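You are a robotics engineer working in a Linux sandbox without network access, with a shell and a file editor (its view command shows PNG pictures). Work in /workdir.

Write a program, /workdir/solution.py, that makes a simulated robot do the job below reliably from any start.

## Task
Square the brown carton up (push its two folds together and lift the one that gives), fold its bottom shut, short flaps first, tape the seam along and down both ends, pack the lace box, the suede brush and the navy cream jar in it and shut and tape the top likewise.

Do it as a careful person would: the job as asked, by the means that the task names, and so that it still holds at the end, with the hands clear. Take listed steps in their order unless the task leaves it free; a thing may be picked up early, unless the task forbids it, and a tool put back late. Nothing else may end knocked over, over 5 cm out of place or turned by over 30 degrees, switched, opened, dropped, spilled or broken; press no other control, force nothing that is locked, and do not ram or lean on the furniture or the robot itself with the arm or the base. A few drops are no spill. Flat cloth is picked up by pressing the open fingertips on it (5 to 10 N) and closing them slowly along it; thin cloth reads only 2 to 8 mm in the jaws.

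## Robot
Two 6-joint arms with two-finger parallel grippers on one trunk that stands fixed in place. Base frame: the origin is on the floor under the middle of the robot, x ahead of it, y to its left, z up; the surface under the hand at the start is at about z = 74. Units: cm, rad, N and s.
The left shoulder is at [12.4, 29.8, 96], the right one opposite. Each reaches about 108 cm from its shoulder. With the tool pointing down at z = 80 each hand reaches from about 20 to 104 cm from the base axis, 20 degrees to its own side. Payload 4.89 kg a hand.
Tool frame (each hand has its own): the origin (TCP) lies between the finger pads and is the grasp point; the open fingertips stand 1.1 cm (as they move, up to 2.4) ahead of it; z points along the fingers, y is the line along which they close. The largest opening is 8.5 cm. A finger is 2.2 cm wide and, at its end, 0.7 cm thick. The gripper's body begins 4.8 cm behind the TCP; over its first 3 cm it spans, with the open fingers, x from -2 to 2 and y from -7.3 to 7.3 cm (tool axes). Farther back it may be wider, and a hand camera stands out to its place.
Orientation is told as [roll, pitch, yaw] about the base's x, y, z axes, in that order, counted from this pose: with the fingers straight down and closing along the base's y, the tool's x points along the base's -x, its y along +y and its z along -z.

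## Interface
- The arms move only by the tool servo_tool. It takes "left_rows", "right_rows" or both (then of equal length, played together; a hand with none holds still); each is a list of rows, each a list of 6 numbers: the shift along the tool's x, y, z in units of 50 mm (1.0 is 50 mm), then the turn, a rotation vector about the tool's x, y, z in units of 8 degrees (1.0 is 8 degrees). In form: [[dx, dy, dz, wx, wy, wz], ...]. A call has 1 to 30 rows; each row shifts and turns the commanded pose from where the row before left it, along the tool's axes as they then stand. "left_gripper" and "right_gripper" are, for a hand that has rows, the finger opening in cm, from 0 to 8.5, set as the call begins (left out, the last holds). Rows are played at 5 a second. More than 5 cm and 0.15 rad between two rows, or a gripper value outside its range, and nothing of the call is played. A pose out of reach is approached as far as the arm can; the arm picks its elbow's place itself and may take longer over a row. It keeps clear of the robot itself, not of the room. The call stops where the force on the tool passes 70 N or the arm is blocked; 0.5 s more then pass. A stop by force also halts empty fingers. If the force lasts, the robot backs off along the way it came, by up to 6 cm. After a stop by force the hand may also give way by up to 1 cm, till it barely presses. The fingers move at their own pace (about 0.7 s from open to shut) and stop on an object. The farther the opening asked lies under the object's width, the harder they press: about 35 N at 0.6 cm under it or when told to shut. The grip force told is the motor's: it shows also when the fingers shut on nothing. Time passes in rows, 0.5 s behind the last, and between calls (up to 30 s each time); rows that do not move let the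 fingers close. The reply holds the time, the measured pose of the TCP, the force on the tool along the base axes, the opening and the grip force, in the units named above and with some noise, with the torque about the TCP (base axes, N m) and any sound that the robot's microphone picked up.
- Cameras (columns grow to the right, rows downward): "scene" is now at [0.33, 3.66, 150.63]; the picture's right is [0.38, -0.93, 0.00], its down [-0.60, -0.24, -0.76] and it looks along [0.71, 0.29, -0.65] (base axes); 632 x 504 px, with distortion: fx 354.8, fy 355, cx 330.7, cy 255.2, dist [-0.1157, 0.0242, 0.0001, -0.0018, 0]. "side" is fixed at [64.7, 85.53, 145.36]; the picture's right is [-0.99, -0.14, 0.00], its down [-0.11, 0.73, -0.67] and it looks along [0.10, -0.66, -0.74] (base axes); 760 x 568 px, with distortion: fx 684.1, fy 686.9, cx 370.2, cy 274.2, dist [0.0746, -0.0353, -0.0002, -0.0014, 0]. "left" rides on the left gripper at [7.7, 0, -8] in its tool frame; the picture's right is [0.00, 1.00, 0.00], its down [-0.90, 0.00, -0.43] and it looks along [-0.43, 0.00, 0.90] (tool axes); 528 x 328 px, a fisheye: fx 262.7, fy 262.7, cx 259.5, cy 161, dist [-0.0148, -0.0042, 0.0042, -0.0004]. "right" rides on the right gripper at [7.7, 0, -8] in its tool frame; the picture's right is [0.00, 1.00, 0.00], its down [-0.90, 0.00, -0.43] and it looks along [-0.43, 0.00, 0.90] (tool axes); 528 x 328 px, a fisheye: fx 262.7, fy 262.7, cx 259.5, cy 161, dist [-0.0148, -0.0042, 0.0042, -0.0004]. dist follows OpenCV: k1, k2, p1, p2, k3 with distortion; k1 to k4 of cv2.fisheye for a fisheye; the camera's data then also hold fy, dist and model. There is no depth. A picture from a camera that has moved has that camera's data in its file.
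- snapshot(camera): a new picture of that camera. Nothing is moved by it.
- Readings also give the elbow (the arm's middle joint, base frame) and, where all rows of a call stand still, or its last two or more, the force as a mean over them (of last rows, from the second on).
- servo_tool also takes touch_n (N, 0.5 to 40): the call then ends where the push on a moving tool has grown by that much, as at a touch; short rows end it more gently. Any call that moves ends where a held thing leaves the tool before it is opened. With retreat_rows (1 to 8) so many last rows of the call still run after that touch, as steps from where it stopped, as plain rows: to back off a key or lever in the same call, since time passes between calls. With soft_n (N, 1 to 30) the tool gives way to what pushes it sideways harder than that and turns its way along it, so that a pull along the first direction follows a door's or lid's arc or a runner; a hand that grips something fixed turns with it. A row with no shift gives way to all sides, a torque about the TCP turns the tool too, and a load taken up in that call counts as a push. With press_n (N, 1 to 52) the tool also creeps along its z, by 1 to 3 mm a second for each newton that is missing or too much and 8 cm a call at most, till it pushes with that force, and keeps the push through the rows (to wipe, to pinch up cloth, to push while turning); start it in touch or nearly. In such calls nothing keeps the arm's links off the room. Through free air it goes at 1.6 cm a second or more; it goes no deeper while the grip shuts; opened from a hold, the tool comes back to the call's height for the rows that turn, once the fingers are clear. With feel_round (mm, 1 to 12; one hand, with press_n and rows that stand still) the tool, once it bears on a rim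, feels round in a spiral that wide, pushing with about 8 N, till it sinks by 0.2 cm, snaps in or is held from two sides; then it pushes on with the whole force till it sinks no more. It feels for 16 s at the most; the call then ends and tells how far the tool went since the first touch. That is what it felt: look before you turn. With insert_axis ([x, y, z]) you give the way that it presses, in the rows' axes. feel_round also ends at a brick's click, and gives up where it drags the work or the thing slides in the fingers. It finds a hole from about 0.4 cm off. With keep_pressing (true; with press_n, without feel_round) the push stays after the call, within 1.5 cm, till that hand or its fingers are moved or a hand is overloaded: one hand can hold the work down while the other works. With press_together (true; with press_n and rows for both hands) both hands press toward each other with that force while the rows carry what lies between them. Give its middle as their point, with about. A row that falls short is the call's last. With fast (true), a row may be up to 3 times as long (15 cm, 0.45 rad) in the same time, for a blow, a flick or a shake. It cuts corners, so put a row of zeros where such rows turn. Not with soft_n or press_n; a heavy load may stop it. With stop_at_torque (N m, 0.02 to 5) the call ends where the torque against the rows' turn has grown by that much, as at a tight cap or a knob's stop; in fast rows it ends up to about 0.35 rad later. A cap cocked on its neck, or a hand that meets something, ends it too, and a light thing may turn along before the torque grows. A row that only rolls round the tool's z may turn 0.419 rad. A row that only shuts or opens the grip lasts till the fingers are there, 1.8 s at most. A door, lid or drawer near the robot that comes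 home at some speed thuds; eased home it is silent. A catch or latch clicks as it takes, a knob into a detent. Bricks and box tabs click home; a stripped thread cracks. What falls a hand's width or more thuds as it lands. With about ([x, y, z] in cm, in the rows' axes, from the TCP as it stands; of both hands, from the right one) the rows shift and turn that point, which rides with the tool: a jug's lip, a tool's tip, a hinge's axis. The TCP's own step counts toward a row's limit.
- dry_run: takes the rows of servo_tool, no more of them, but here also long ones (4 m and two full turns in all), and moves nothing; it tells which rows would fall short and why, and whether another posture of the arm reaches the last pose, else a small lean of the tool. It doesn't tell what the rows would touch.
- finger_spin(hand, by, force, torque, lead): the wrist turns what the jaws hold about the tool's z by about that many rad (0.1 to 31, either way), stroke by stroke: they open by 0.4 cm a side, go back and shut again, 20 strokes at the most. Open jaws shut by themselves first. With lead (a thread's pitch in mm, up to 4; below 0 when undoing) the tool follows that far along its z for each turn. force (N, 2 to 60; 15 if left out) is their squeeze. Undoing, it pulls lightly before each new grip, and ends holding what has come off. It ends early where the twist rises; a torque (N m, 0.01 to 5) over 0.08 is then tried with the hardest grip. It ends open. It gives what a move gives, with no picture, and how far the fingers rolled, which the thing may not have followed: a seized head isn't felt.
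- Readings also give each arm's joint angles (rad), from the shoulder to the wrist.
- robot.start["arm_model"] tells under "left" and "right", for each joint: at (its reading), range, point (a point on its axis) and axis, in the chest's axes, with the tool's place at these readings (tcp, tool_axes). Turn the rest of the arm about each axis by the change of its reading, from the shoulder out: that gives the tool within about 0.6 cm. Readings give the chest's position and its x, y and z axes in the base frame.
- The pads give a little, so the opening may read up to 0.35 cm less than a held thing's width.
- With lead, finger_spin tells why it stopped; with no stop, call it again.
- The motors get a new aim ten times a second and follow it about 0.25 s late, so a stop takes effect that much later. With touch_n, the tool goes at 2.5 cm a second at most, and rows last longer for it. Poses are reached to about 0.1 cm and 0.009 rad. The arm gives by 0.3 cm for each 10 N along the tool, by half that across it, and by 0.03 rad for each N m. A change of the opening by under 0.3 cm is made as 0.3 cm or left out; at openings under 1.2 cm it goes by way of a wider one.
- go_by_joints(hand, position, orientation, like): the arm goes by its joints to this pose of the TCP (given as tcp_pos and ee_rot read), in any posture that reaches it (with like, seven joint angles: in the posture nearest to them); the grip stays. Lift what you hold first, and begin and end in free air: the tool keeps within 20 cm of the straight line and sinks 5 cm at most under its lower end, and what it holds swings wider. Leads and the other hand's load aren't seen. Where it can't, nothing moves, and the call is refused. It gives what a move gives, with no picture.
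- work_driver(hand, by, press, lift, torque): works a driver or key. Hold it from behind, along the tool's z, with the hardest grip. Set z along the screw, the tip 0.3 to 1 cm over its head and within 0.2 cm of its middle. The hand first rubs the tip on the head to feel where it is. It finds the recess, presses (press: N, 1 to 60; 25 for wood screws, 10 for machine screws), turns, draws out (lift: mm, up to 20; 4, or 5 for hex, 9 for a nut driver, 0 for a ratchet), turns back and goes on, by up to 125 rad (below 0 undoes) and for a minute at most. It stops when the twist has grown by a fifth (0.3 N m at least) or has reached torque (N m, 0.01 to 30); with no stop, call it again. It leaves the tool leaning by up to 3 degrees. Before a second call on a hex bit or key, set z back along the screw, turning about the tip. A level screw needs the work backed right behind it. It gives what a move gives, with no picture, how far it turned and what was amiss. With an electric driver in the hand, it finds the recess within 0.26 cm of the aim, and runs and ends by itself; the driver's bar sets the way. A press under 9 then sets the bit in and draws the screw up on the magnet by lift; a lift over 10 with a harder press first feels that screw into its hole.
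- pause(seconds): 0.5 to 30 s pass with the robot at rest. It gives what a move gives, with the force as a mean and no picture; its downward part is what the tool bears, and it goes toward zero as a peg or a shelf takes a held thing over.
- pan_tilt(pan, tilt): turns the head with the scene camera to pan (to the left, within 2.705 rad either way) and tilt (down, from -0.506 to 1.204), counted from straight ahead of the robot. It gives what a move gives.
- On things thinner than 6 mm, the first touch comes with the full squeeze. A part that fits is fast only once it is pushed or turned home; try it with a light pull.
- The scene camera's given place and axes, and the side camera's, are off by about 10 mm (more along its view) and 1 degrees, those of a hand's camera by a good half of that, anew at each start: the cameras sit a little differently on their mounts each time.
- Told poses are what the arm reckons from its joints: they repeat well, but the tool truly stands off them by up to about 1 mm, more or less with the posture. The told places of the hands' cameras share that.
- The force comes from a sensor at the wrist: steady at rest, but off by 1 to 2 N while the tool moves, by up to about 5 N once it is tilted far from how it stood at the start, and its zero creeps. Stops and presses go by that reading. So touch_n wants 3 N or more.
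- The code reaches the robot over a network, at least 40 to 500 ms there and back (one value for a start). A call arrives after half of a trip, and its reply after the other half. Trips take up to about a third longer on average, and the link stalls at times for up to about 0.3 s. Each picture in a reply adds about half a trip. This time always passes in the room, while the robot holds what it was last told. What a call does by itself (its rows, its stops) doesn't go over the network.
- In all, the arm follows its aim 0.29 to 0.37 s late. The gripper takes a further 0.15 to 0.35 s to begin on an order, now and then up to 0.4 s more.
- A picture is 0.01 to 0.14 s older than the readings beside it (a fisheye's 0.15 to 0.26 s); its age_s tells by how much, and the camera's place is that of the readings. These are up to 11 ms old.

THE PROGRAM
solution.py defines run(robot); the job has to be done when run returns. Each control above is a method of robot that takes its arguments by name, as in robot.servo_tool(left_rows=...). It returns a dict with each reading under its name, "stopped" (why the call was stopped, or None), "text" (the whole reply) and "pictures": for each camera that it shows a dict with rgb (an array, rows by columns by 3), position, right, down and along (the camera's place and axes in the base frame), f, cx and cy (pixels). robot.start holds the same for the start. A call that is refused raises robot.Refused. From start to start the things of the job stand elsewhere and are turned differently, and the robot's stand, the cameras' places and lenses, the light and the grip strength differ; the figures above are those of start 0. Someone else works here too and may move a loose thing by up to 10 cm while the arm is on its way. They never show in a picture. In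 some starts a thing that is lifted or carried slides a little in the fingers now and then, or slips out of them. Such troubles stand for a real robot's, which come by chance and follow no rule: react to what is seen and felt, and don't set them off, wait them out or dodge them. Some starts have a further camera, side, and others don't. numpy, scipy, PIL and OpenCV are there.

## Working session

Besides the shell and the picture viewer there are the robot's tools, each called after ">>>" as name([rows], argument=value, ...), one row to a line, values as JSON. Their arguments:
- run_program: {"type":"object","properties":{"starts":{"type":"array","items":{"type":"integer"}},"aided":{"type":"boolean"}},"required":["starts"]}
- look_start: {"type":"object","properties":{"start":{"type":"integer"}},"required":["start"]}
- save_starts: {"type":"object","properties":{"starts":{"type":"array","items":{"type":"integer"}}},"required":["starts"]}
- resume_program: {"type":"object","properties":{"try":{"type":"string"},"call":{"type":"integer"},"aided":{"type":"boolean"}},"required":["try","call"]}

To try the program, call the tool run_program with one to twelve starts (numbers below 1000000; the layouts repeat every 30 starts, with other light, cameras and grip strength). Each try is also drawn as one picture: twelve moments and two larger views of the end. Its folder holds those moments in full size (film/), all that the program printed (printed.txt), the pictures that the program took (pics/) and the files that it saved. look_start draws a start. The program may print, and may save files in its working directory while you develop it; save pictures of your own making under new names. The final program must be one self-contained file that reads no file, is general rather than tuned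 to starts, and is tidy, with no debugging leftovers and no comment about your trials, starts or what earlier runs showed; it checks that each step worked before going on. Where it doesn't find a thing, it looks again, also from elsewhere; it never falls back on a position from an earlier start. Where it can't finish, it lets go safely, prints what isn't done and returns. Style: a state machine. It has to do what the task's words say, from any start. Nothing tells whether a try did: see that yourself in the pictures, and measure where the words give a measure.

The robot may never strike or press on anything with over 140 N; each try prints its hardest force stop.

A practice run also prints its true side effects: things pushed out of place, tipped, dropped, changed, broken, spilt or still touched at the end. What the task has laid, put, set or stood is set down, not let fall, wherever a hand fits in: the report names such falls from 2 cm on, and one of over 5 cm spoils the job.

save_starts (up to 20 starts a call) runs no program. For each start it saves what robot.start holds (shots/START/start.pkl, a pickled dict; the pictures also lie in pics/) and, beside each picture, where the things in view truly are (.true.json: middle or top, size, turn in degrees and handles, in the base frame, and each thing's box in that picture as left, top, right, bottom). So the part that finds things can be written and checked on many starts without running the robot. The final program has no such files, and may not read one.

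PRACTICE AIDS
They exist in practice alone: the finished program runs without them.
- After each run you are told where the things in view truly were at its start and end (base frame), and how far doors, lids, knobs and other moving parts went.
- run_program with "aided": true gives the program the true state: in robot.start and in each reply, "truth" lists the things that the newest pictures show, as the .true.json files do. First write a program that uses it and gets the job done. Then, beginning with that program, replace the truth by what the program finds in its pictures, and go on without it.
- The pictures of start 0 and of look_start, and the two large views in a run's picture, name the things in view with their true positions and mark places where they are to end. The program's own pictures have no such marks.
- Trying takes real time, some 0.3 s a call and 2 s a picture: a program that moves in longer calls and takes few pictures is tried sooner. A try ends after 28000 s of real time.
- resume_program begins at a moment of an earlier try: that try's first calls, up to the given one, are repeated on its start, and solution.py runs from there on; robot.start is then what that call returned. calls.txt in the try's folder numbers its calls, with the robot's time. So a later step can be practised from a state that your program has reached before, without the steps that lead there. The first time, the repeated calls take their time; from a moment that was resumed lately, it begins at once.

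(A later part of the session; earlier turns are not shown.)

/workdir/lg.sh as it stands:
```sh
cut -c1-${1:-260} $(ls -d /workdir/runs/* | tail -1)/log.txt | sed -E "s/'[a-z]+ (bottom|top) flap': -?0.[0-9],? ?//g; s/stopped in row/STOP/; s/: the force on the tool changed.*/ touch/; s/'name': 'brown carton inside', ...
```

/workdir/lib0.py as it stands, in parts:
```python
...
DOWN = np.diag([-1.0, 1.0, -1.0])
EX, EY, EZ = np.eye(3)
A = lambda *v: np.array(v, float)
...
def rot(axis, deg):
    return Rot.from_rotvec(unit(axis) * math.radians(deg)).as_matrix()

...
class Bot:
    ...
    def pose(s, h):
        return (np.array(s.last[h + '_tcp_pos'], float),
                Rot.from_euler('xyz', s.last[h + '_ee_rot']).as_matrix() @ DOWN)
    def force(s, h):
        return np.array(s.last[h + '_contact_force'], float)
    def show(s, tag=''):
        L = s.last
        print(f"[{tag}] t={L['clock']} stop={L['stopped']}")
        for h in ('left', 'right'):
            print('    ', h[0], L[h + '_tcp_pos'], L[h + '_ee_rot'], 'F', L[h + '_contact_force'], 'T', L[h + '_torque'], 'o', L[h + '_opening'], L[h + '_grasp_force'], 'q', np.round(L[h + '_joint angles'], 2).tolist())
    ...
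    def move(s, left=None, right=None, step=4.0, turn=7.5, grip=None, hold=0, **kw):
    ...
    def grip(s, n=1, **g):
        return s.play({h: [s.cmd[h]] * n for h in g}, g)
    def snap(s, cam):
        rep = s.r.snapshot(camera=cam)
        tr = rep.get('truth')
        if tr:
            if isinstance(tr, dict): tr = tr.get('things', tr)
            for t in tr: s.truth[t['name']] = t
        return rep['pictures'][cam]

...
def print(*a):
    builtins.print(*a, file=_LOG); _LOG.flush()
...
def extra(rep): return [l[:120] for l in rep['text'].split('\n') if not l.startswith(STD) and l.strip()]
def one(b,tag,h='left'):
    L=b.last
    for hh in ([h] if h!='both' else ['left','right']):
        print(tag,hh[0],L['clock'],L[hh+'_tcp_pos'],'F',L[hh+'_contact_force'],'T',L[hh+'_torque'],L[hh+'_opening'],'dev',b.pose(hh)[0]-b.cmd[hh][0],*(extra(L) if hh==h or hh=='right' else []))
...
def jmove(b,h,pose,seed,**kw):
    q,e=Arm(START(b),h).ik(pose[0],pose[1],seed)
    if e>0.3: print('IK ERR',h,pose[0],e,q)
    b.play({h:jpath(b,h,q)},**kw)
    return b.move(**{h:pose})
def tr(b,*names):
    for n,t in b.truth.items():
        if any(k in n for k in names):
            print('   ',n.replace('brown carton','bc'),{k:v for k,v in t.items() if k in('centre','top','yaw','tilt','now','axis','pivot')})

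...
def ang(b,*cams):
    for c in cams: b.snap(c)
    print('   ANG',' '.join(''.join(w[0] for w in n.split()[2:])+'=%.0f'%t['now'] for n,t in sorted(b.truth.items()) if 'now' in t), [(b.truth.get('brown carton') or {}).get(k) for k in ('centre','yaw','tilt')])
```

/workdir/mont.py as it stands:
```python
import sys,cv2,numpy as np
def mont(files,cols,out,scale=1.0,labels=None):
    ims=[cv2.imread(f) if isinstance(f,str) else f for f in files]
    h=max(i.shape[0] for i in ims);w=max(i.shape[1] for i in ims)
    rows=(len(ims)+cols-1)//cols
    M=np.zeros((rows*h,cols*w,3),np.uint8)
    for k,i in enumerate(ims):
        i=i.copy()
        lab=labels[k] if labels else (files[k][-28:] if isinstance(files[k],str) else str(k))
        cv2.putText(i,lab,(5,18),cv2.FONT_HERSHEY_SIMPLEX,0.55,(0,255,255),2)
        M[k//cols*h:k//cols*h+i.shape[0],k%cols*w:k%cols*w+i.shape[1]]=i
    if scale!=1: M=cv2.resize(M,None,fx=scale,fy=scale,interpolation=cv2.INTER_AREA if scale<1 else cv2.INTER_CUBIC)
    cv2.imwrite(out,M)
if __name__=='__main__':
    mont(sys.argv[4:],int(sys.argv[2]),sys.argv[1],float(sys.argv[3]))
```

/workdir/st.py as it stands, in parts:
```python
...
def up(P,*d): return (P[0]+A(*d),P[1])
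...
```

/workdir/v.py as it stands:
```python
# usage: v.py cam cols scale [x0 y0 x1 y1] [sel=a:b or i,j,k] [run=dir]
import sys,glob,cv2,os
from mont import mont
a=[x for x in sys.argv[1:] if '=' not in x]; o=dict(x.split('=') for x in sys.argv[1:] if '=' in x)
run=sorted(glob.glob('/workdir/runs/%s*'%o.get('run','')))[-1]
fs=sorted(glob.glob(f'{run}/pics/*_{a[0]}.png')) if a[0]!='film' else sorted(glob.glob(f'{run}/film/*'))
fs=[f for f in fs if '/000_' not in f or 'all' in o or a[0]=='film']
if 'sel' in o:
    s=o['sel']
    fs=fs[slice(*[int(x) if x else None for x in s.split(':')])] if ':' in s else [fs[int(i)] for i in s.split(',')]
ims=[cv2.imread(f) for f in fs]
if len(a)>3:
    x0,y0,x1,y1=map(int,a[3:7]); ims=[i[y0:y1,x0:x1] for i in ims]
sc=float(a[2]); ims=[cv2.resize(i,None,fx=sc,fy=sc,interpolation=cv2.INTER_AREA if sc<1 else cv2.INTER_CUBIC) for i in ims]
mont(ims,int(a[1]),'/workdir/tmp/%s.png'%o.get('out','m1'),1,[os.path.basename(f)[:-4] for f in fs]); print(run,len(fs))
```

>>> resume_program(try="012_start3", call=33, aided=true)

```text
start 3: the program ran to its end; ended at 125 s after 27 calls; force stops 0; side effects: carton back bottom is still touched; carton front bottom is still touched; picture: runs/016_start3/film.png
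truly, at the start (base frame, cm): brown carton middle [82.3, 36.0, 74.2], turned -90.0 degrees; lace box middle [94.8, -1.2, 75.4], turned 107.0 degrees; brown carton inside top [77.9, 36.0, 82.8], turned -90.0 degrees; suede brush middle [83.3, 1.3, 76.0], turned -2.0 degrees; navy cream jar middle [70.8, -0.4, 76.1], turned 89.0 degrees; brown carton left bottom flap middle [73.3, 39.5, 74.9], turned to 0.0 degrees (shut 90.0, open 0.0); brown carton front bottom flap middle [72.9, 36.0, 74.2], turned to 0.0 degrees (shut 90.0, open 0.0); brown carton left wall middle [82.3, 39.5, 74.9], turned to 2.0 degrees (shut 90.0, open 0.0); brown carton back bottom flap middle [72.9, 19.0, 75.2], turned to 0.0 degrees (shut 90.0, open 0.0); brown carton right bottom flap middle [73.3, 15.5, 74.5], turned to -0.0 degrees (shut 90.0, open 0.0); red tape gun middle [87.2, 57.4, 76.9], turned 10.0 degrees; brown carton left top flap middle [91.3, 39.5, 74.9], turned to 0.0 degrees (shut 90.0, open 0.0); brown carton back wall middle [82.3, 19.0, 75.2], turned to 178.0 degrees (shut 90.0, open 0.0)
truly, at the end (base frame, cm): brown carton middle [66.7, 27.3, 87.6], turned -81.0 degrees; lace box middle [94.8, -1.2, 75.4], turned 107.0 degrees; brown carton inside top [75.3, 28.6, 92.1], turned -81.0 degrees; suede brush middle [83.3, 1.3, 76.0], turned -2.0 degrees; navy cream jar middle [70.8, -0.4, 76.1], turned 89.0 degrees; brown carton front bottom flap middle [71.0, 27.9, 93.2], turned to 83.4 degrees (shut 90.0, open 0.0); brown carton back bottom flap middle [79.7, 28.6, 92.7], turned to 90.3 degrees (shut 90.0, open 0.0); brown carton left bottom flap middle [74.0, 36.0, 92.3], turned to 90.0 degrees (shut 90.0, open 0.0); brown carton right bottom flap middle [76.7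, 20.5, 92.3], turned to 90.0 degrees (shut 90.0, open 0.0); brown carton back wall middle [84.0, 29.2, 87.6], turned to 92.2 degrees (shut 90.0, open 0.0); brown carton left wall middle [73.6, 40.3, 87.6], turned to 87.8 degrees (shut 90.0, open 0.0); brown carton right wall middle [77.2, 16.2, 87.6], turned to 87.8 degrees (shut 90.0, open 0.0); brown carton front top flap middle [66.8, 27.3, 78.3], turned to 1.2 degrees (shut 90.0, open 0.0); brown carton back top flap middle [84.0, 29.2, 78.3], turned to -0.2 degrees (shut 90.0, open 0.0); brown carton left top flap middle [73.6, 40.3, 78.6], turned to 0.0 degrees (shut 90.0, open 0.0); red tape gun middle [83.9, 57.3, 76.9], turned 14.0 degrees
truly, parts that move: brown carton left bottom flap turns from 90 (shut) to 0 (open) degrees: 0 at the start, 0 to 150.9 on the way, 90 at the end; brown carton front bottom flap turns from 90 (shut) to 0 (open) degrees: 0 at the start, -1.5 to 87.6 on the way, 83.4 at the end; brown carton left wall turns from 90 (shut) to 0 (open) degrees: 2 at the start, 2 to 90.1 on the way, 87.8 at the end; brown carton back bottom flap turns from 90 (shut) to 0 (open) degrees: 0 at the start, -1.5 to 90.3 on the way, 90.3 at the end; brown carton right bottom flap turns from 90 (shut) to 0 (open) degrees: -0 at the start, -0.4 to 154.8 on the way, 90 at the end; brown carton left top flap turns from 90 (shut) to 0 (open) degrees: 0 at the start, 0 to 0 on the way, 0 at the end; brown carton back wall turns from 90 (shut) to 0 (open) degrees: 178 at the start, 89.9 to 178 on the way, 92.2 at the end; brown carton right wall turns from 90 (shut) to 0 (open) degrees: 89.4 at the start, 87.6 to 90.1 on the way, 87.8 at the end
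```

```bash
cd /workdir; sh lg.sh 150; python3 v.py side 3 0.6 sel=-9,-7,-6,-4,-2,-1
```

```text
158 l 80.8 [76.61, 37.34, 91.34] F [1.2, -2.3, 2.4] T [-0.16, -0.04, -0.02] 0.0 dev [ 0.01 -0.13  0.22]
158 r 80.8 [75.78, 17.9, 91.22] F [-2.2, 3.0, 3.6] T [0.13, -0.09, -0.04] 0.0 dev [-0.1   0.1   0.18]
   ANG bbf=-2 btf=-0 bw=92 fbf=-2 ftf=1 lbf=151 ltf=0 lw=88 rbf=155 rtf=-0 rw=88 [[65.9, 28.3, 87.6], -91.0, 90]
   ANG bbf=-2 btf=-0 bw=92 fbf=-2 ftf=1 lbf=83 ltf=0 lw=88 rbf=85 rtf=-0 rw=88 [[66.0, 28.3, 87.6], -91.0, 90]
[pre] t=97.8 stop=None
     l [86.26, 37.6, 100.64] [-0.609, -0.009, 0.002] F [-1.2, 0.8, -1.8] T [-0.22, -0.12, 0.07] o 0.0 33.0 q [-0.28, 0.8, 0.0, 0.85, 1.47, 0.99, -0.34
     r [61.2, 27.61, 99.92] [-0.255, 0.97, -2.93] F [-4.8, -0.8, 1.0] T [0.11, -0.17, -0.28] o 0.0 28.0 q [0.82, 0.8, 0.0, 1.34, 3.1, 1.82, -2.8]
20 l 100.5 [82.44, 37.68, 101.34] F [5.7, 3.7, -1.1] T [-0.17, -0.16, 0.04] 0.0 dev [0.07 0.2  0.1 ]
20 r 100.5 [65.47, 27.57, 100.44] F [-11.1, -3.8, 1.3] T [0.06, -0.17, -0.34] 0.0 dev [-0.19 -0.02  0.06]
   ANG bbf=15 btf=0 bw=91 fbf=14 ftf=1 lbf=84 ltf=0 lw=89 rbf=85 rtf=-0 rw=89 [[66.1, 27.7, 87.6], -87.0, 90]
45 l 103.6 [79.71, 37.61, 100.31] F [5.2, 2.6, 0.4] T [-0.14, -0.11, 0.04] 0.0 dev [0.11 0.13 0.16]
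45 r 103.6 [68.07, 27.68, 99.34] F [-11.4, -1.3, 4.8] T [0.05, -0.1, -0.32] 0.0 dev [-0.2   0.09  0.25]
   ANG bbf=38 btf=0 bw=90 fbf=37 ftf=1 lbf=86 ltf=0 lw=90 rbf=86 rtf=-0 rw=90 [[66.2, 27.4, 87.6], -85.0, 90]
85 l 106.9 [76.9, 37.53, 96.16] F [2.4, 0.3, 2.2] T [-0.29, -0.08, 0.07] 0.0 dev [0.01 0.05 0.23]
85 r 106.9 [70.33, 27.71, 96.13] F [-7.5, 1.7, 6.9] T [0.11, -0.07, -0.24] 0.0 dev [-0.2   0.12  0.38]
   ANG bbf=80 btf=1 bw=90 fbf=79 ftf=0 lbf=89 ltf=0 lw=90 rbf=89 rtf=-0 rw=90 [[66.2, 27.2, 87.6], -84.0, 90]
92 l 110.0 [76.8, 37.55, 95.3] F [0.5, 0.6, 2.1] T [-0.23, -0.09, 0.07] 0.0 dev [0.02 0.07 0.22]
92 r 110.0 [70.56, 27.71, 95.31] F [-6.7, 1.6, 6.5] T [0.1, -0.13, -0.32] 0.0 dev [-0.14  0.12  0.31]
   ANG bbf=87 btf=1 bw=90 fbf=88 ftf=0 lbf=90 ltf=0 lw=90 rbf=90 rtf=-0 rw=90 [[66.3, 27.2, 87.6], -84.0, 90]
over l 113.2 [76.77, 37.52, 95.25] F [-0.9, -0.2, 1.5] T [-0.24, -0.08, 0.07] 0.0 dev [-0.01  0.04  0.17]
over r 113.2 [75.2, 30.23, 95.82] F [-4.5, -0.5, 3.9] T [0.1, -0.16, -0.31] 0.0 dev [-0.06  0.01  0.1 ]
0.2 l 115.1 [76.72, 37.53, 95.17] F [-1.3, 0.7, 0.8] T [-0.26, -0.04, 0.04] 0.0 dev [-0.06  0.05  0.09]
0.2 r 115.1 [75.22, 30.21, 95.29] F [-3.0, 0.1, 5.5] T [0.11, -0.15, -0.29] 0.0 dev [-0.04 -0.01  0.17]
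   ANG bbf=89 btf=0 bw=92 fbf=82 ftf=1 lbf=90 ltf=0 lw=88 rbf=90 rtf=-0 rw=88 [[66.8, 27.3, 87.6], -81.0, 90]
-0.2 l 117.5 [76.75, 37.52, 95.11] F [-0.9, 1.2, -1.4] T [-0.21, -0.1, 0.04] 0.0 dev [-0.03  0.04  0.03]
-0.2 r 117.5 [75.24, 30.22, 95.1] F [-3.7, -0.2, 7.7] T [0.14, -0.2, -0.28] 0.0 dev [-0.02 -0.    0.38]
   ANG bbf=90 btf=0 bw=92 fbf=83 ftf=1 lbf=90 ltf=0 lw=88 rbf=90 rtf=-0 rw=88 [[66.8, 27.3, 87.6], -81.0, 90]
-0.6 l 120.2 [76.74, 37.51, 95.12] F [-0.9, 0.8, -1.6] T [-0.17, -0.11, 0.04] 0.0 dev [-0.04  0.03  0.04]
-0.6 r 120.2 [75.23, 30.2, 95.02] F [-4.1, 0.0, 12.8] T [0.13, -0.25, -0.33] 0.0 dev [-0.03 -0.02  0.7 ]
   ANG bbf=90 btf=-0 bw=92 fbf=83 ftf=1 lbf=90 ltf=0 lw=88 rbf=90 rtf=-0 rw=88 [[66.8, 27.3, 87.6], -81.0, 90]
gone l 123.2 [71.62, 52.59, 107.08] F [-1.1, 0.9, -1.7] T [-0.18, -0.12, 0.04] 0.0 dev [-0.16  0.11  0.  ]
gone r 123.2 [75.21, 30.2, 95.02] F [-4.1, -1.0, 13.2] T [0.12, -0.24, -0.32] 0.0 dev [-0.05 -0.02  0.7 ]
   ANG bbf=90 btf=-0 bw=92 fbf=83 ftf=1 lbf=90 ltf=0 lw=88 rbf=90 rtf=-0 rw=88 [[66.7, 27.3, 87.6], -81.0, 90]
/workdir/runs/016_start3 6
```

View /workdir/tmp/m1.png

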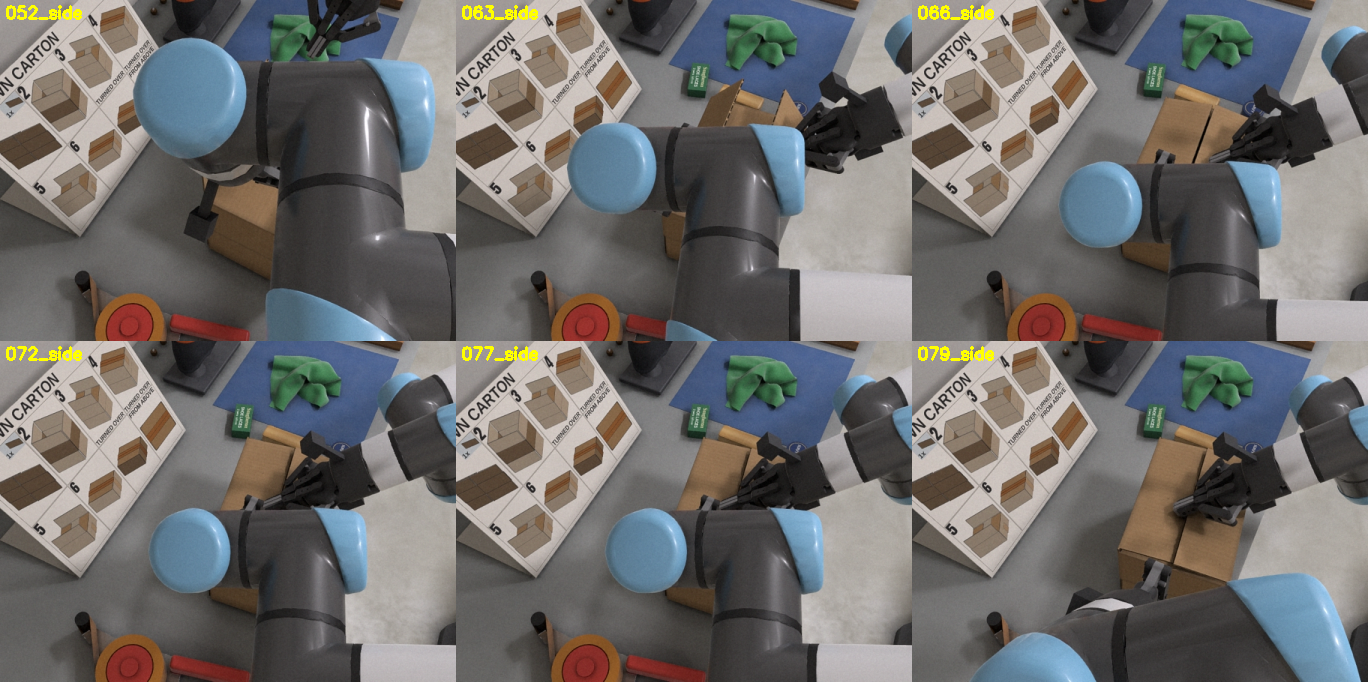

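```bash
cd /workdir; tail -1 runs/016*/calls.txt
cat >> st.py <<'E'

TAU=45; GX=-8.5
RL=A(14.15-GX,-3.25,0)
GT=rot(EY,-TAU)@DOWN@rot(EZ,180)
def gunpose(P,beta,u=EY):
    g=-EZ*math.cos(math.radians(beta))-u*math.sin(math.radians(beta)); n=np.cross(EZ,u)
    Gf=np.column_stack([g,np.cross(n,g),n])
    return (np.asarray(P)-Gf@RL, Gf@GT)
def roller(b):
    p,R=b.pose('left'); return p+R@GT.T@RL
def take_gun(b,c,yaw):
    G=rot(EZ,yaw); hp=c+G@A(GX,-1.8,0); R=G@GT
    jmove(b,'left',(hp+A(0,3,22),R),A(-.3,.5,1.8,3,1.7,2.7),grip={'left':6})
    b.move(left=[(hp+A(0,0,8),R),(hp,R)],step=2)
    b.grip(left=0); one(b,'gun')
    b.move(left=[(hp+A(0,0,5),R),(hp+A(-3,5,36),R)],step=3); one(b,'lift')
E
cat > e6.py <<'E'
def run(robot):
    b = Bot(robot)
    take_gun(b,A(83.9,57.3,76.9),14)
    c=A(75.3,28.2,92.9); u=rot(EZ,9)@EY; v=np.cross(u,EZ)
    P=lambda s,z,x=0: c+u*s+EZ*z+v*x
    jmove(b,'left',gunpose(P(12,6,7),25,u),A(.1,.5,1.5,2.8,1.57,0)); b.show('pre'); b.snap('side')
    b.move(left=[gunpose(P(-14,5,7),0,u),gunpose(P(-17,3,0),-20,u),gunpose(P(-15,-5.5,0),-30,u)],step=3,hold=2); b.show('wall'); b.snap('side'); b.snap('scene'); b.snap('right')
E
cat lib0.py kin.py cam.py st.py e6.py > solution.py
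```

```text
60 124.2 s snapshot
```

>>> resume_program(try="016_start3", call=60, aided=true)

```text
start 3: the program ran to its end; ended at 157 s after 12 calls; force stops 0; side effects: carton back bottom is still touched; carton front bottom is still touched; tape gun is still touched; picture: runs/017_start3/film.png
truly, at the start (base frame, cm): brown carton middle [82.3, 36.0, 74.2], turned -90.0 degrees; lace box middle [94.8, -1.2, 75.4], turned 107.0 degrees; brown carton inside top [77.9, 36.0, 82.8], turned -90.0 degrees; suede brush middle [83.3, 1.3, 76.0], turned -2.0 degrees; navy cream jar middle [70.8, -0.4, 76.1], turned 89.0 degrees; brown carton left bottom flap middle [73.3, 39.5, 74.9], turned to 0.0 degrees (shut 90.0, open 0.0); brown carton front bottom flap middle [72.9, 36.0, 74.2], turned to 0.0 degrees (shut 90.0, open 0.0); brown carton left wall middle [82.3, 39.5, 74.9], turned to 2.0 degrees (shut 90.0, open 0.0); brown carton back bottom flap middle [72.9, 19.0, 75.2], turned to 0.0 degrees (shut 90.0, open 0.0); brown carton right bottom flap middle [73.3, 15.5, 74.5], turned to -0.0 degrees (shut 90.0, open 0.0); red tape gun middle [87.2, 57.4, 76.9], turned 10.0 degrees; brown carton left top flap middle [91.3, 39.5, 74.9], turned to 0.0 degrees (shut 90.0, open 0.0); brown carton back wall middle [82.3, 19.0, 75.2], turned to 178.0 degrees (shut 90.0, open 0.0)
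truly, at the end (base frame, cm): brown carton middle [66.7, 27.3, 87.6], turned -81.0 degrees; lace box middle [94.8, -1.2, 75.4], turned 107.0 degrees; brown carton inside top [75.3, 28.6, 92.1], turned -81.0 degrees; suede brush middle [83.3, 1.3, 76.0], turned -2.0 degrees; navy cream jar middle [70.8, -0.4, 76.1], turned 89.0 degrees; brown carton front bottom flap middle [71.0, 27.9, 93.2], turned to 83.4 degrees (shut 90.0, open 0.0); brown carton back bottom flap middle [79.7, 28.6, 92.7], turned to 90.3 degrees (shut 90.0, open 0.0); brown carton left bottom flap middle [74.0, 36.0, 92.3], turned to 90.0 degrees (shut 90.0, open 0.0); brown carton right bottom flap middle [76.7, 20.5, 92.3], turned to 90.0 degrees (shut 90.0, open 0.0); red tape gun middle [79.7, 2.1, 97.3], turned 98.0 degrees; brown carton back wall middle [84.0, 29.2, 87.6], turned to 92.2 degrees (shut 90.0, open 0.0); brown carton left wall middle [73.6, 40.3, 87.6], turned to 87.8 degrees (shut 90.0, open 0.0); brown carton right wall middle [77.2, 16.2, 87.6], turned to 87.8 degrees (shut 90.0, open 0.0); brown carton front top flap middle [66.8, 27.3, 78.3], turned to 1.2 degrees (shut 90.0, open 0.0); brown carton back top flap middle [84.0, 29.2, 78.3], turned to -0.2 degrees (shut 90.0, open 0.0); brown carton left top flap middle [73.6, 40.3, 78.6], turned to 0.0 degrees (shut 90.0, open 0.0)
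truly, parts that move: brown carton left bottom flap turns from 90 (shut) to 0 (open) degrees: 0 at the start, 0 to 150.9 on the way, 90 at the end; brown carton front bottom flap turns from 90 (shut) to 0 (open) degrees: 0 at the start, -1.5 to 87.6 on the way, 83.4 at the end; brown carton left wall turns from 90 (shut) to 0 (open) degrees: 2 at the start, 2 to 90.1 on the way, 87.8 at the end; brown carton back bottom flap turns from 90 (shut) to 0 (open) degrees: 0 at the start, -1.5 to 90.3 on the way, 90.3 at the end; brown carton right bottom flap turns from 90 (shut) to 0 (open) degrees: -0 at the start, -0.4 to 154.8 on the way, 90 at the end; brown carton left top flap turns from 90 (shut) to 0 (open) degrees: 0 at the start, 0 to 0 on the way, 0 at the end; brown carton back wall turns from 90 (shut) to 0 (open) degrees: 178 at the start, 89.9 to 178 on the way, 92.2 at the end; brown carton right wall turns from 90 (shut) to 0 (open) degrees: 89.4 at the start, 87.6 to 90.1 on the way, 87.8 at the end
```

```bash
cd /workdir; sh lg.sh 220; tail -1 runs/017*/calls.txt; python3 - <<'E'
import glob,cv2
from mont import mont
fs=sorted(glob.glob('runs/017*/pics/*.png'))[-4:]
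mont([cv2.imread(f) for f in fs],2,'tmp/m1.png',1,fs)
E
```

```text
gun l 137.9 [76.11, 53.52, 77.0] F [2.0, -1.9, 3.3] T [0.12, 0.04, 0.14] 2.2 dev [0.02 0.02 0.1 ]
lift l 141.6 [73.0, 58.53, 112.9] F [-0.7, -2.0, -4.0] T [-0.02, 0.35, 0.17] 2.2 dev [-0.09  0.03  0.  ]
[pre] t=148.7 stop=None
     l [79.17, 47.77, 120.87] [-0.59, -0.696, 0.563] F [-0.8, -0.9, -4.8] T [0.32, -0.08, 0.08] o 2.2 40.6 q [-0.43, 0.21, 0.0, 1.57, 2.54, 1.07, 0.12]
     r [75.22, 30.2, 95.04] [-0.264, 0.981, -2.937] F [-4.5, -0.4, 13.3] T [0.12, -0.23, -0.32] o 0.0 30.5 q [0.71, 1.11, 0.0, 0.86, 2.97, 1.73, -2.86]
[wall] t=155.0 stop=None
     l [79.92, -0.58, 105.5] [0.677, -0.663, -0.304] F [-0.3, -3.6, -3.3] T [0.06, 0.05, 0.33] o 2.2 40.7 q [0.57, 0.82, 0.0, 0.99, 2.26, 2.39, 0.31]
     r [75.22, 30.2, 95.04] [-0.264, 0.981, -2.937] F [-4.4, 0.1, 13.2] T [0.11, -0.23, -0.34] o 0.0 30.9 q [0.71, 1.11, 0.0, 0.86, 2.97, 1.73, -2.86]
72 157.0 s snapshot
```

View /workdir/tmp/m1.png

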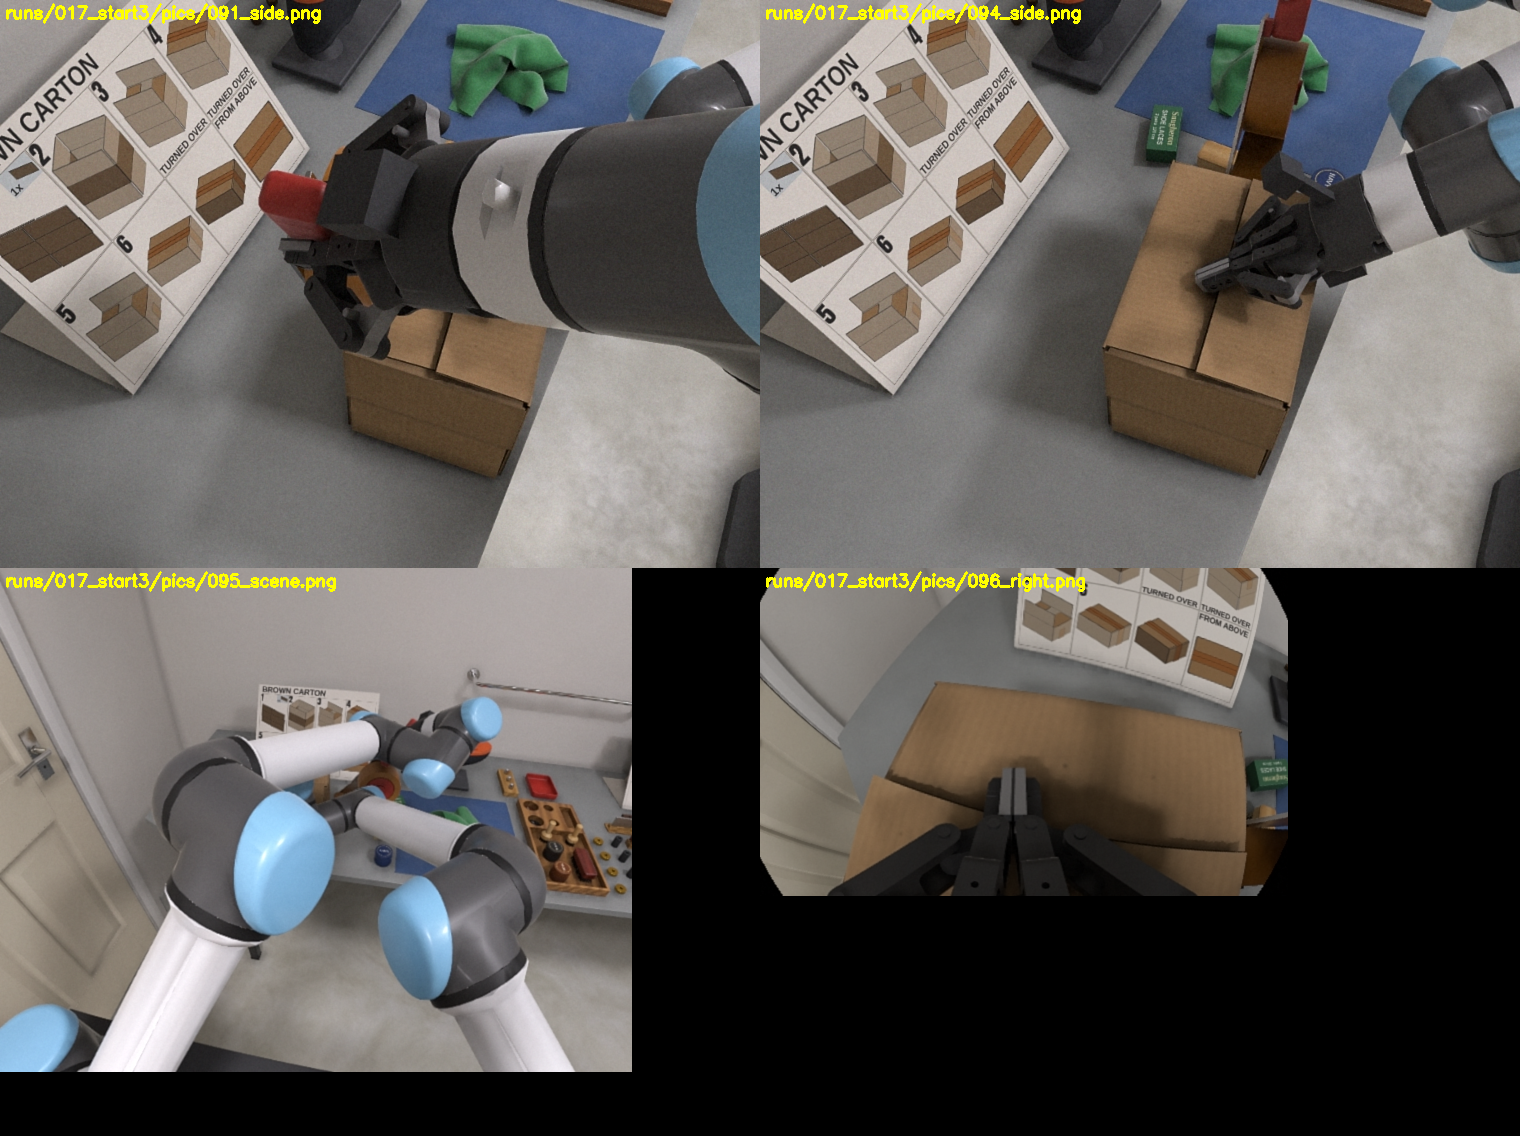

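```bash
cd /workdir; cat > e7.py <<'E'
def run(robot):
    b = Bot(robot)
    c=A(75.3,28.2,92.9); u=rot(EZ,9)@EY; v=np.cross(u,EZ)
    P=lambda s,z,x=0: c+u*s+EZ*z+v*x
    def go(s,z,be,step=1,**kw):
        b.move(left=gunpose(P(s,z),be,u),step=step,turn=3,hold=3,**kw); r=roller(b)-c; F=b.force('left')
        print((s,z,be),'roller %.2f %.2f'%(r@u,r[2]),'F %.1f %.1f %.1f'%(F@u,F[2],F@v),'T',b.last['left_torque'],'RF',b.force('right'),*extra(b.last))
    for s in (-14,-13.5,-13.1,-12.7): go(s,-5.5,-30)
    for z in (-4.5,-3,-1.5,-0.3): go(-12.7,z,-30)
    b.snap('right')
    for a in (30,60,90): go(-12.3-0.5*math.cos(math.radians(a)),0.7*math.sin(math.radians(a))+0.2,-30+a*0.35)
    for s in (-11.5,-10): go(s,0.8,0)
    b.snap('right'); b.snap('side'); tr(b,'tape','inside')
    print([n for n in b.truth])
E
cat lib0.py kin.py cam.py st.py e7.py > solution.py
```

```text
(no output)
```

>>> resume_program(try="017_start3", call=72, aided=true)

```text
start 3: the program ran to its end; ended at 187 s after 16 calls; force stops 0; side effects: carton back bottom is still touched; carton front bottom is still touched; tape gun is still touched; picture: runs/018_start3/film.png
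truly, at the start (base frame, cm): brown carton middle [82.3, 36.0, 74.2], turned -90.0 degrees; lace box middle [94.8, -1.2, 75.4], turned 107.0 degrees; brown carton inside top [77.9, 36.0, 82.8], turned -90.0 degrees; suede brush middle [83.3, 1.3, 76.0], turned -2.0 degrees; navy cream jar middle [70.8, -0.4, 76.1], turned 89.0 degrees; brown carton left bottom flap middle [73.3, 39.5, 74.9], turned to 0.0 degrees (shut 90.0, open 0.0); brown carton front bottom flap middle [72.9, 36.0, 74.2], turned to 0.0 degrees (shut 90.0, open 0.0); brown carton left wall middle [82.3, 39.5, 74.9], turned to 2.0 degrees (shut 90.0, open 0.0); brown carton back bottom flap middle [72.9, 19.0, 75.2], turned to 0.0 degrees (shut 90.0, open 0.0); brown carton right bottom flap middle [73.3, 15.5, 74.5], turned to -0.0 degrees (shut 90.0, open 0.0); red tape gun middle [87.2, 57.4, 76.9], turned 10.0 degrees; brown carton left top flap middle [91.3, 39.5, 74.9], turned to 0.0 degrees (shut 90.0, open 0.0); brown carton back wall middle [82.3, 19.0, 75.2], turned to 178.0 degrees (shut 90.0, open 0.0)
truly, at the end (base frame, cm): brown carton middle [66.4, 27.9, 87.6], turned -83.0 degrees; lace box middle [94.8, -1.2, 75.4], turned 107.0 degrees; brown carton inside top [75.0, 29.0, 92.1], turned -83.0 degrees; suede brush middle [83.3, 1.3, 76.0], turned -2.0 degrees; navy cream jar middle [70.8, -0.4, 76.1], turned 89.0 degrees; brown carton front bottom flap middle [70.7, 28.4, 93.2], turned to 83.2 degrees (shut 90.0, open 0.0); brown carton back bottom flap middle [79.4, 28.9, 92.7], turned to 90.3 degrees (shut 90.0, open 0.0); brown carton left bottom flap middle [74.0, 36.5, 92.3], turned to 90.0 degrees (shut 90.0, open 0.0); brown carton right bottom flap middle [76.2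, 20.9, 92.3], turned to 90.0 degrees (shut 90.0, open 0.0); red tape gun middle [77.8, 12.5, 108.5], turned -80.0 degrees; brown carton back wall middle [83.7, 29.4, 87.6], turned to 92.3 degrees (shut 90.0, open 0.0); brown carton left wall middle [73.6, 40.8, 87.6], turned to 87.7 degrees (shut 90.0, open 0.0); brown carton right wall middle [76.6, 16.6, 87.6], turned to 87.7 degrees (shut 90.0, open 0.0); brown carton back top flap middle [83.7, 29.4, 78.3], turned to 0.1 degrees (shut 90.0, open 0.0); brown carton front top flap middle [66.5, 27.9, 78.3], turned to 1.2 degrees (shut 90.0, open 0.0); brown carton left top flap middle [73.6, 40.8, 78.6], turned to 0.0 degrees (shut 90.0, open 0.0)
truly, parts that move: brown carton left bottom flap turns from 90 (shut) to 0 (open) degrees: 0 at the start, 0 to 90 on the way, 90 at the end; brown carton front bottom flap turns from 90 (shut) to 0 (open) degrees: 0 at the start, 0 to 83.4 on the way, 83.2 at the end; brown carton left wall turns from 90 (shut) to 0 (open) degrees: 2 at the start, 2 to 87.8 on the way, 87.7 at the end; brown carton back bottom flap turns from 90 (shut) to 0 (open) degrees: 0 at the start, 0 to 90.3 on the way, 90.3 at the end; brown carton right bottom flap turns from 90 (shut) to 0 (open) degrees: -0 at the start, -0 to 90 on the way, 90 at the end; brown carton left top flap turns from 90 (shut) to 0 (open) degrees: 0 at the start, 0 to 0 on the way, 0 at the end; brown carton back wall turns from 90 (shut) to 0 (open) degrees: 178 at the start, 92.2 to 178 on the way, 92.3 at the end; brown carton right wall turns from 90 (shut) to 0 (open) degrees: 87.8 at the start, 87.7 to 87.8 on the way, 87.7 at the end
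```

```bash
cd /workdir; sh lg.sh 220; cat > last.py <<'E'
import glob,cv2,sys,os
from mont import mont
n=int(sys.argv[1]); cols=int(sys.argv[2]); sc=float(sys.argv[3]) if len(sys.argv)>3 else 1
run=sorted(glob.glob('/workdir/runs/*'))[-1]
fs=sorted(glob.glob(run+'/pics/*.png'))[-n:]
mont([cv2.resize(cv2.imread(f),None,fx=sc,fy=sc,interpolation=cv2.INTER_AREA) for f in fs],cols,'/workdir/tmp/m1.png',1,[os.path.basename(f) for f in fs])
os.system('tail -1 %s/calls.txt'%run)
E
python3 last.py 3 3 0.8
```

```text
(-14, -5.5, -30) roller -13.96 -5.47 F -3.5 -3.3 -1.0 T [0.06, 0.05, 0.33] RF [-4.4 -0.1 13.2]
(-13.5, -5.5, -30) roller -13.60 -5.48 F -4.2 -3.6 -1.1 T [-0.04, -0.05, 0.29] RF [-4.5  0.  13.3]
(-13.1, -5.5, -30) roller -13.60 -5.60 F -7.2 -3.4 -1.4 T [-0.49, -0.13, 0.22] RF [-4.4  0.2 13.1]
(-12.7, -5.5, -30) roller -13.51 -5.83 F -9.0 -2.8 -0.8 T [-0.98, -0.13, 0.16] RF [-4.4  0.5 13.1]
(-12.7, -4.5, -30) roller -13.50 -4.91 F -8.7 -4.5 -1.6 T [-0.94, -0.13, 0.25] RF [-4.4  0.6 13.1] heard: rip
(-12.7, -3, -30) roller -13.47 -3.40 F -8.0 -4.2 -1.2 T [-1.01, -0.09, 0.19] RF [-4.5  0.6 13. ] heard: rip
(-12.7, -1.5, -30) roller -13.48 -1.87 F -8.3 -4.2 -1.0 T [-1.0, -0.09, 0.22] RF [-4.3  0.9 13.1] heard: rip
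(-12.7, -0.3, -30) roller -13.45 -0.70 F -8.2 -4.5 -1.5 T [-1.0, -0.1, 0.22] RF [-4.4  1.  13. ]
(-12.73301270189222, 0.5499999999999999, -19.5) roller -12.82 0.62 F -5.6 -2.2 -0.7 T [-0.09, -0.06, 0.26] RF [-4.2  0.6 13.2]
(-12.55, 0.806217782649107, -9.0) roller -12.43 0.94 F -3.9 -1.6 -0.6 T [0.18, -0.1, 0.22] RF [-4.3  0.3 12.8]
(-12.3, 0.8999999999999999, 1.4999999999999964) roller -12.38 1.00 F -4.9 -3.8 -0.4 T [-0.28, -0.08, 0.23] RF [-4.7  0.8 13.2]
(-11.5, 0.8, 0) roller -12.38 0.98 F -7.7 -2.2 -0.7 T [-0.91, -0.31, 0.21] RF [-4.4  0.8 13.1]
(-10, 0.8, 0) roller -11.45 1.10 F -11.0 -0.3 -0.1 T [-1.65, -0.48, 0.23] RF [-6.1  3.9 12.3]
    bc inside {'top': [75.0, 29.0, 92.1], 'yaw': -83.0}
    red tape gun {'centre': [77.8, 12.5, 108.5], 'yaw': -80.0, 'tilt': 90}
['brown carton', 'lace box', 'brown carton inside', 'suede brush', 'navy cream jar', 'brown carton front bottom flap', 'brown carton back bottom flap', 'brown carton left bottom flap', 'brown carton right bottom flap', '
88 186.9 s snapshot
```

View /workdir/tmp/m1.png

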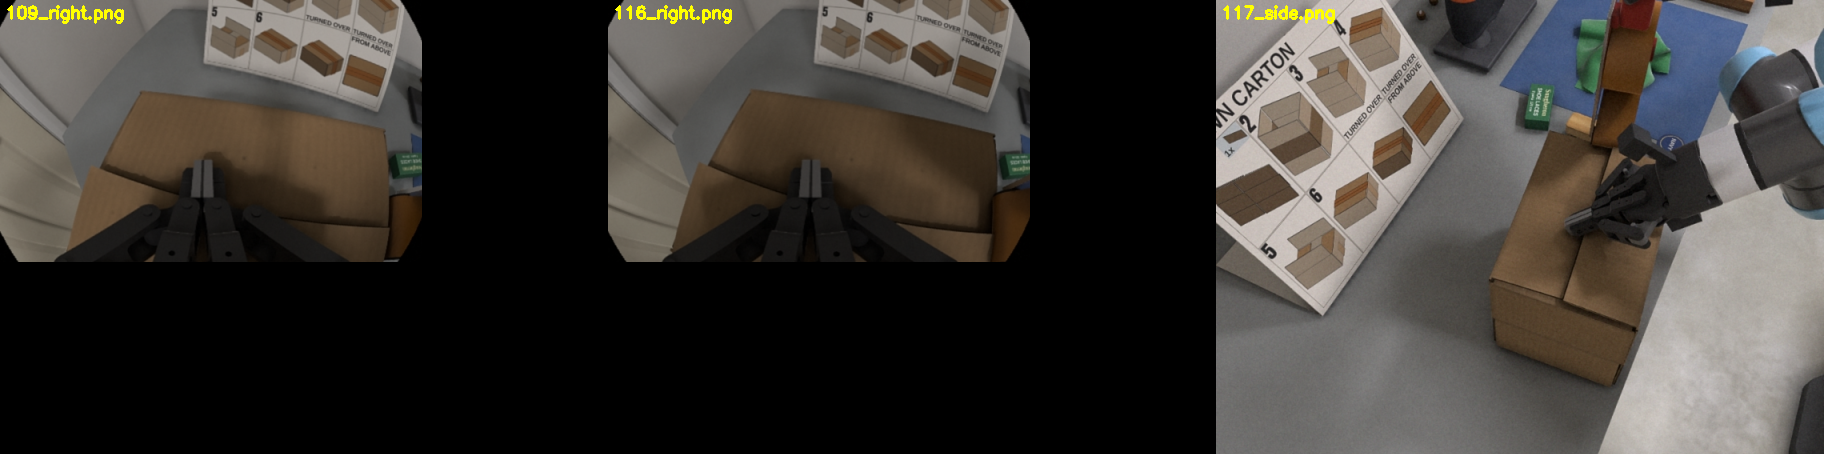

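```bash
cd /workdir
cat > e7.py <<'E'
def run(robot):
    b = Bot(robot)
    c=A(75.3,28.2,92.9); u=rot(EZ,9)@EY; v=np.cross(u,EZ)
    P=lambda s,z,x=0: c+u*s+EZ*z+v*x
    def go(s,z,be,step=1,**kw):
        b.move(left=gunpose(P(s,z),be,u),step=step,turn=3,hold=3,**kw); r=roller(b)-c; F=b.force('left')
        print((s,z,be),'roller %.2f %.2f'%(r@u,r[2]),'F %.1f %.1f %.1f'%(F@u,F[2],F@v),'T',b.last['left_torque'],'RF',b.force('right'),*extra(b.last))
    go(-12.9,1.2,-25); go(-12.4,2.2,-15); go(-11.3,2.2,0); go(-11,1.3,5); go(-11,0.9,5); go(-10,0.9,5)
    b.snap('right'); ang(b,'side')
    b.move(right=[up(b.cmd['right'],-1,-0.5,1.5),up(b.cmd['right'],-16,-16,4)]); ang(b,'side')
    for s,be in ((-8,15),(-5,25),(0,35),(5,45),(10,55),(12,55)): 
        go(s,0.8,be)
        if s in(0,12): ang(b,'side','right')
    tr(b,'tape','inside')
E
cat lib0.py kin.py cam.py st.py e7.py > solution.py
```

```text
(no output)
```

>>> resume_program(try="018_start3", call=81, aided=true)

```text
start 3: the program ran to its end; ended at 214 s after 20 calls; force stops 0; side effects: tape gun is still touched; picture: runs/019_start3/film.png
truly, at the start (base frame, cm): brown carton middle [82.3, 36.0, 74.2], turned -90.0 degrees; lace box middle [94.8, -1.2, 75.4], turned 107.0 degrees; brown carton inside top [77.9, 36.0, 82.8], turned -90.0 degrees; suede brush middle [83.3, 1.3, 76.0], turned -2.0 degrees; navy cream jar middle [70.8, -0.4, 76.1], turned 89.0 degrees; brown carton left bottom flap middle [73.3, 39.5, 74.9], turned to 0.0 degrees (shut 90.0, open 0.0); brown carton front bottom flap middle [72.9, 36.0, 74.2], turned to 0.0 degrees (shut 90.0, open 0.0); brown carton left wall middle [82.3, 39.5, 74.9], turned to 2.0 degrees (shut 90.0, open 0.0);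 brown carton back bottom flap middle [72.9, 19.0, 75.2], turned to 0.0 degrees (shut 90.0, open 0.0); brown carton right bottom flap middle [73.3, 15.5, 74.5], turned to -0.0 degrees (shut 90.0, open 0.0); red tape gun middle [87.2, 57.4, 76.9], turned 10.0 degrees; brown carton left top flap middle [91.3, 39.5, 74.9], turned to 0.0 degrees (shut 90.0, open 0.0); brown carton back wall middle [82.3, 19.0, 75.2], turned to 178.0 degrees (shut 90.0, open 0.0)
truly, at the end (base frame, cm): brown carton middle [66.6, 27.3, 87.6], turned -81.0 degrees; lace box middle [94.8, -1.2, 75.4], turned 107.0 degrees; brown carton inside top [75.2, 28.6, 92.1], turned -81.0 degrees; suede brush middle [83.3, 1.3, 76.0], turned -2.0 degrees; navy cream jar middle [70.8, -0.4, 76.1], turned 89.0 degrees; red tape gun middle [72.0, 49.1, 107.5], turned -80.0 degrees; brown carton front bottom flap middle [70.9, 28.0, 92.9], turned to 86.9 degrees (shut 90.0, open 0.0); brown carton right bottom flap middle [76.6, 20.5, 92.3], turned to 89.7 degrees (shut 90.0, open 0.0); brown carton right wall middle [77.1, 16.2, 87.6], turned to 87.7 degrees (shut 90.0, open 0.0); brown carton front top flap middle [66.8, 27.3, 78.3], turned to 1.8 degrees (shut 90.0, open 0.0); brown carton back bottom flap middle [79.6, 28.6, 92.9], turned to 87.1 degrees (shut 90.0, open 0.0); brown carton right top flap middle [77.0, 16.2, 78.7], turned to -0.0 degrees (shut 90.0, open 0.0); brown carton left bottom flap middle [73.9, 36.0, 92.3], turned to 89.7 degrees (shut 90.0, open 0.0); brown carton left wall middle [73.4, 40.3, 87.6], turned to 87.7 degrees (shut 90.0, open 0.0); brown carton back wall middle [83.9, 29.3, 87.6], turned to 92.3 degrees (shut 90.0, open 0.0); brown carton back top flap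 middle [83.9, 29.3, 78.3], turned to -0.8 degrees (shut 90.0, open 0.0)
truly, parts that move: brown carton left bottom flap turns from 90 (shut) to 0 (open) degrees: 0 at the start, 0 to 90 on the way, 89.7 at the end; brown carton front bottom flap turns from 90 (shut) to 0 (open) degrees: 0 at the start, 0 to 87 on the way, 86.9 at the end; brown carton left wall turns from 90 (shut) to 0 (open) degrees: 2 at the start, 2 to 87.8 on the way, 87.7 at the end; brown carton back bottom flap turns from 90 (shut) to 0 (open) degrees: 0 at the start, 0 to 90.3 on the way, 87.1 at the end; brown carton right bottom flap turns from 90 (shut) to 0 (open) degrees: -0 at the start, -0 to 90 on the way, 89.7 at the end; brown carton left top flap turns from 90 (shut) to 0 (open) degrees: 0 at the start, 0 to 0 on the way, 0 at the end; brown carton back wall turns from 90 (shut) to 0 (open) degrees: 178 at the start, 92.2 to 178 on the way, 92.3 at the end; brown carton right wall turns from 90 (shut) to 0 (open) degrees: 87.8 at the start, 87.7 to 87.8 on the way, 87.7 at the end
```

```bash
cd /workdir; sh lg.sh 220; python3 last.py 6 3 0.7
```

```text
(-12.9, 1.2, -25) roller -12.09 1.71 F -3.2 -3.7 -1.4 T [0.11, -0.03, 0.28] RF [-4.5  0.5 13.1]
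(-12.4, 2.2, -15) roller -11.60 2.74 F -2.6 -4.1 -0.7 T [0.18, -0.02, 0.24] RF [-4.5  0.6 13. ]
(-11.3, 2.2, 0) roller -10.62 2.70 F -2.0 -3.7 -0.8 T [0.25, 0.03, 0.19] RF [-4.3  0.6 13. ]
(-11, 1.3, 5) roller -10.10 1.93 F -2.5 -0.9 0.1 T [0.34, -0.18, 0.2] RF [-4.8  0.4 12.8]
(-11, 0.9, 5) roller -10.10 1.50 F -2.0 -0.5 0.1 T [0.37, -0.13, 0.17] RF [-4.8  0.4 12.9]
(-10, 0.9, 5) roller -9.25 1.55 F -2.1 -1.4 -0.0 T [0.3, -0.02, 0.17] RF [-4.9  0.5 12.8]
   ANG bbf=90 btf=-0 bw=92 fbf=87 ftf=1 lbf=90 ltf=0 lw=88 rbf=90 rw=88 [[66.7, 27.3, 87.6], -81.0, 90]
   ANG bbf=87 btf=-1 bw=92 fbf=87 ftf=2 lbf=90 ltf=0 lw=88 rbf=90 rtf=-0 rw=88 [[66.6, 27.3, 87.6], -81.0, 90]
(-8, 0.8, 15) roller -7.24 1.54 F -2.2 -0.3 -0.8 T [0.2, -0.07, 0.16] RF [-4.8 -0.3  1.3] heard: rip
(-5, 0.8, 25) roller -4.19 1.53 F -1.2 -0.1 -0.6 T [0.15, -0.06, 0.15] RF [-4.9 -0.1  1.3] heard: rip
(0, 0.8, 35) roller 0.86 1.59 F -1.5 -5.2 -1.0 T [0.41, -0.1, 0.17] RF [-5.1 -0.2  1.4] heard: rip
   ANG bbf=87 btf=-1 bw=92 fbf=87 ftf=2 lbf=90 ltf=0 lw=88 rbf=90 rtf=-0 rw=88 [[66.6, 27.3, 87.6], -81.0, 90]
(5, 0.8, 45) roller 5.71 1.85 F -1.7 -5.3 -1.6 T [0.43, -0.15, 0.24] RF [-4.7 -0.2  1.4]
(10, 0.8, 55) roller 10.75 1.95 F -2.1 -5.6 -1.9 T [0.45, -0.17, 0.33] RF [-4.8 -0.1  1.6] heard: snap
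(12, 0.8, 55) roller 12.75 2.04 F -2.0 -5.3 -1.9 T [0.48, -0.14, 0.3] RF [-4.9 -0.3  1.5]
   ANG bbf=87 btf=-1 bw=92 fbf=87 ftf=2 lbf=90 ltf=0 lw=88 rbf=90 rtf=-0 rw=88 [[66.6, 27.3, 87.6], -81.0, 90]
    bc inside {'top': [75.2, 28.6, 92.1], 'yaw': -81.0}
    red tape gun {'centre': [72.0, 49.1, 107.5], 'yaw': -80.0, 'tilt': 90}
101 213.9 s snapshot
```

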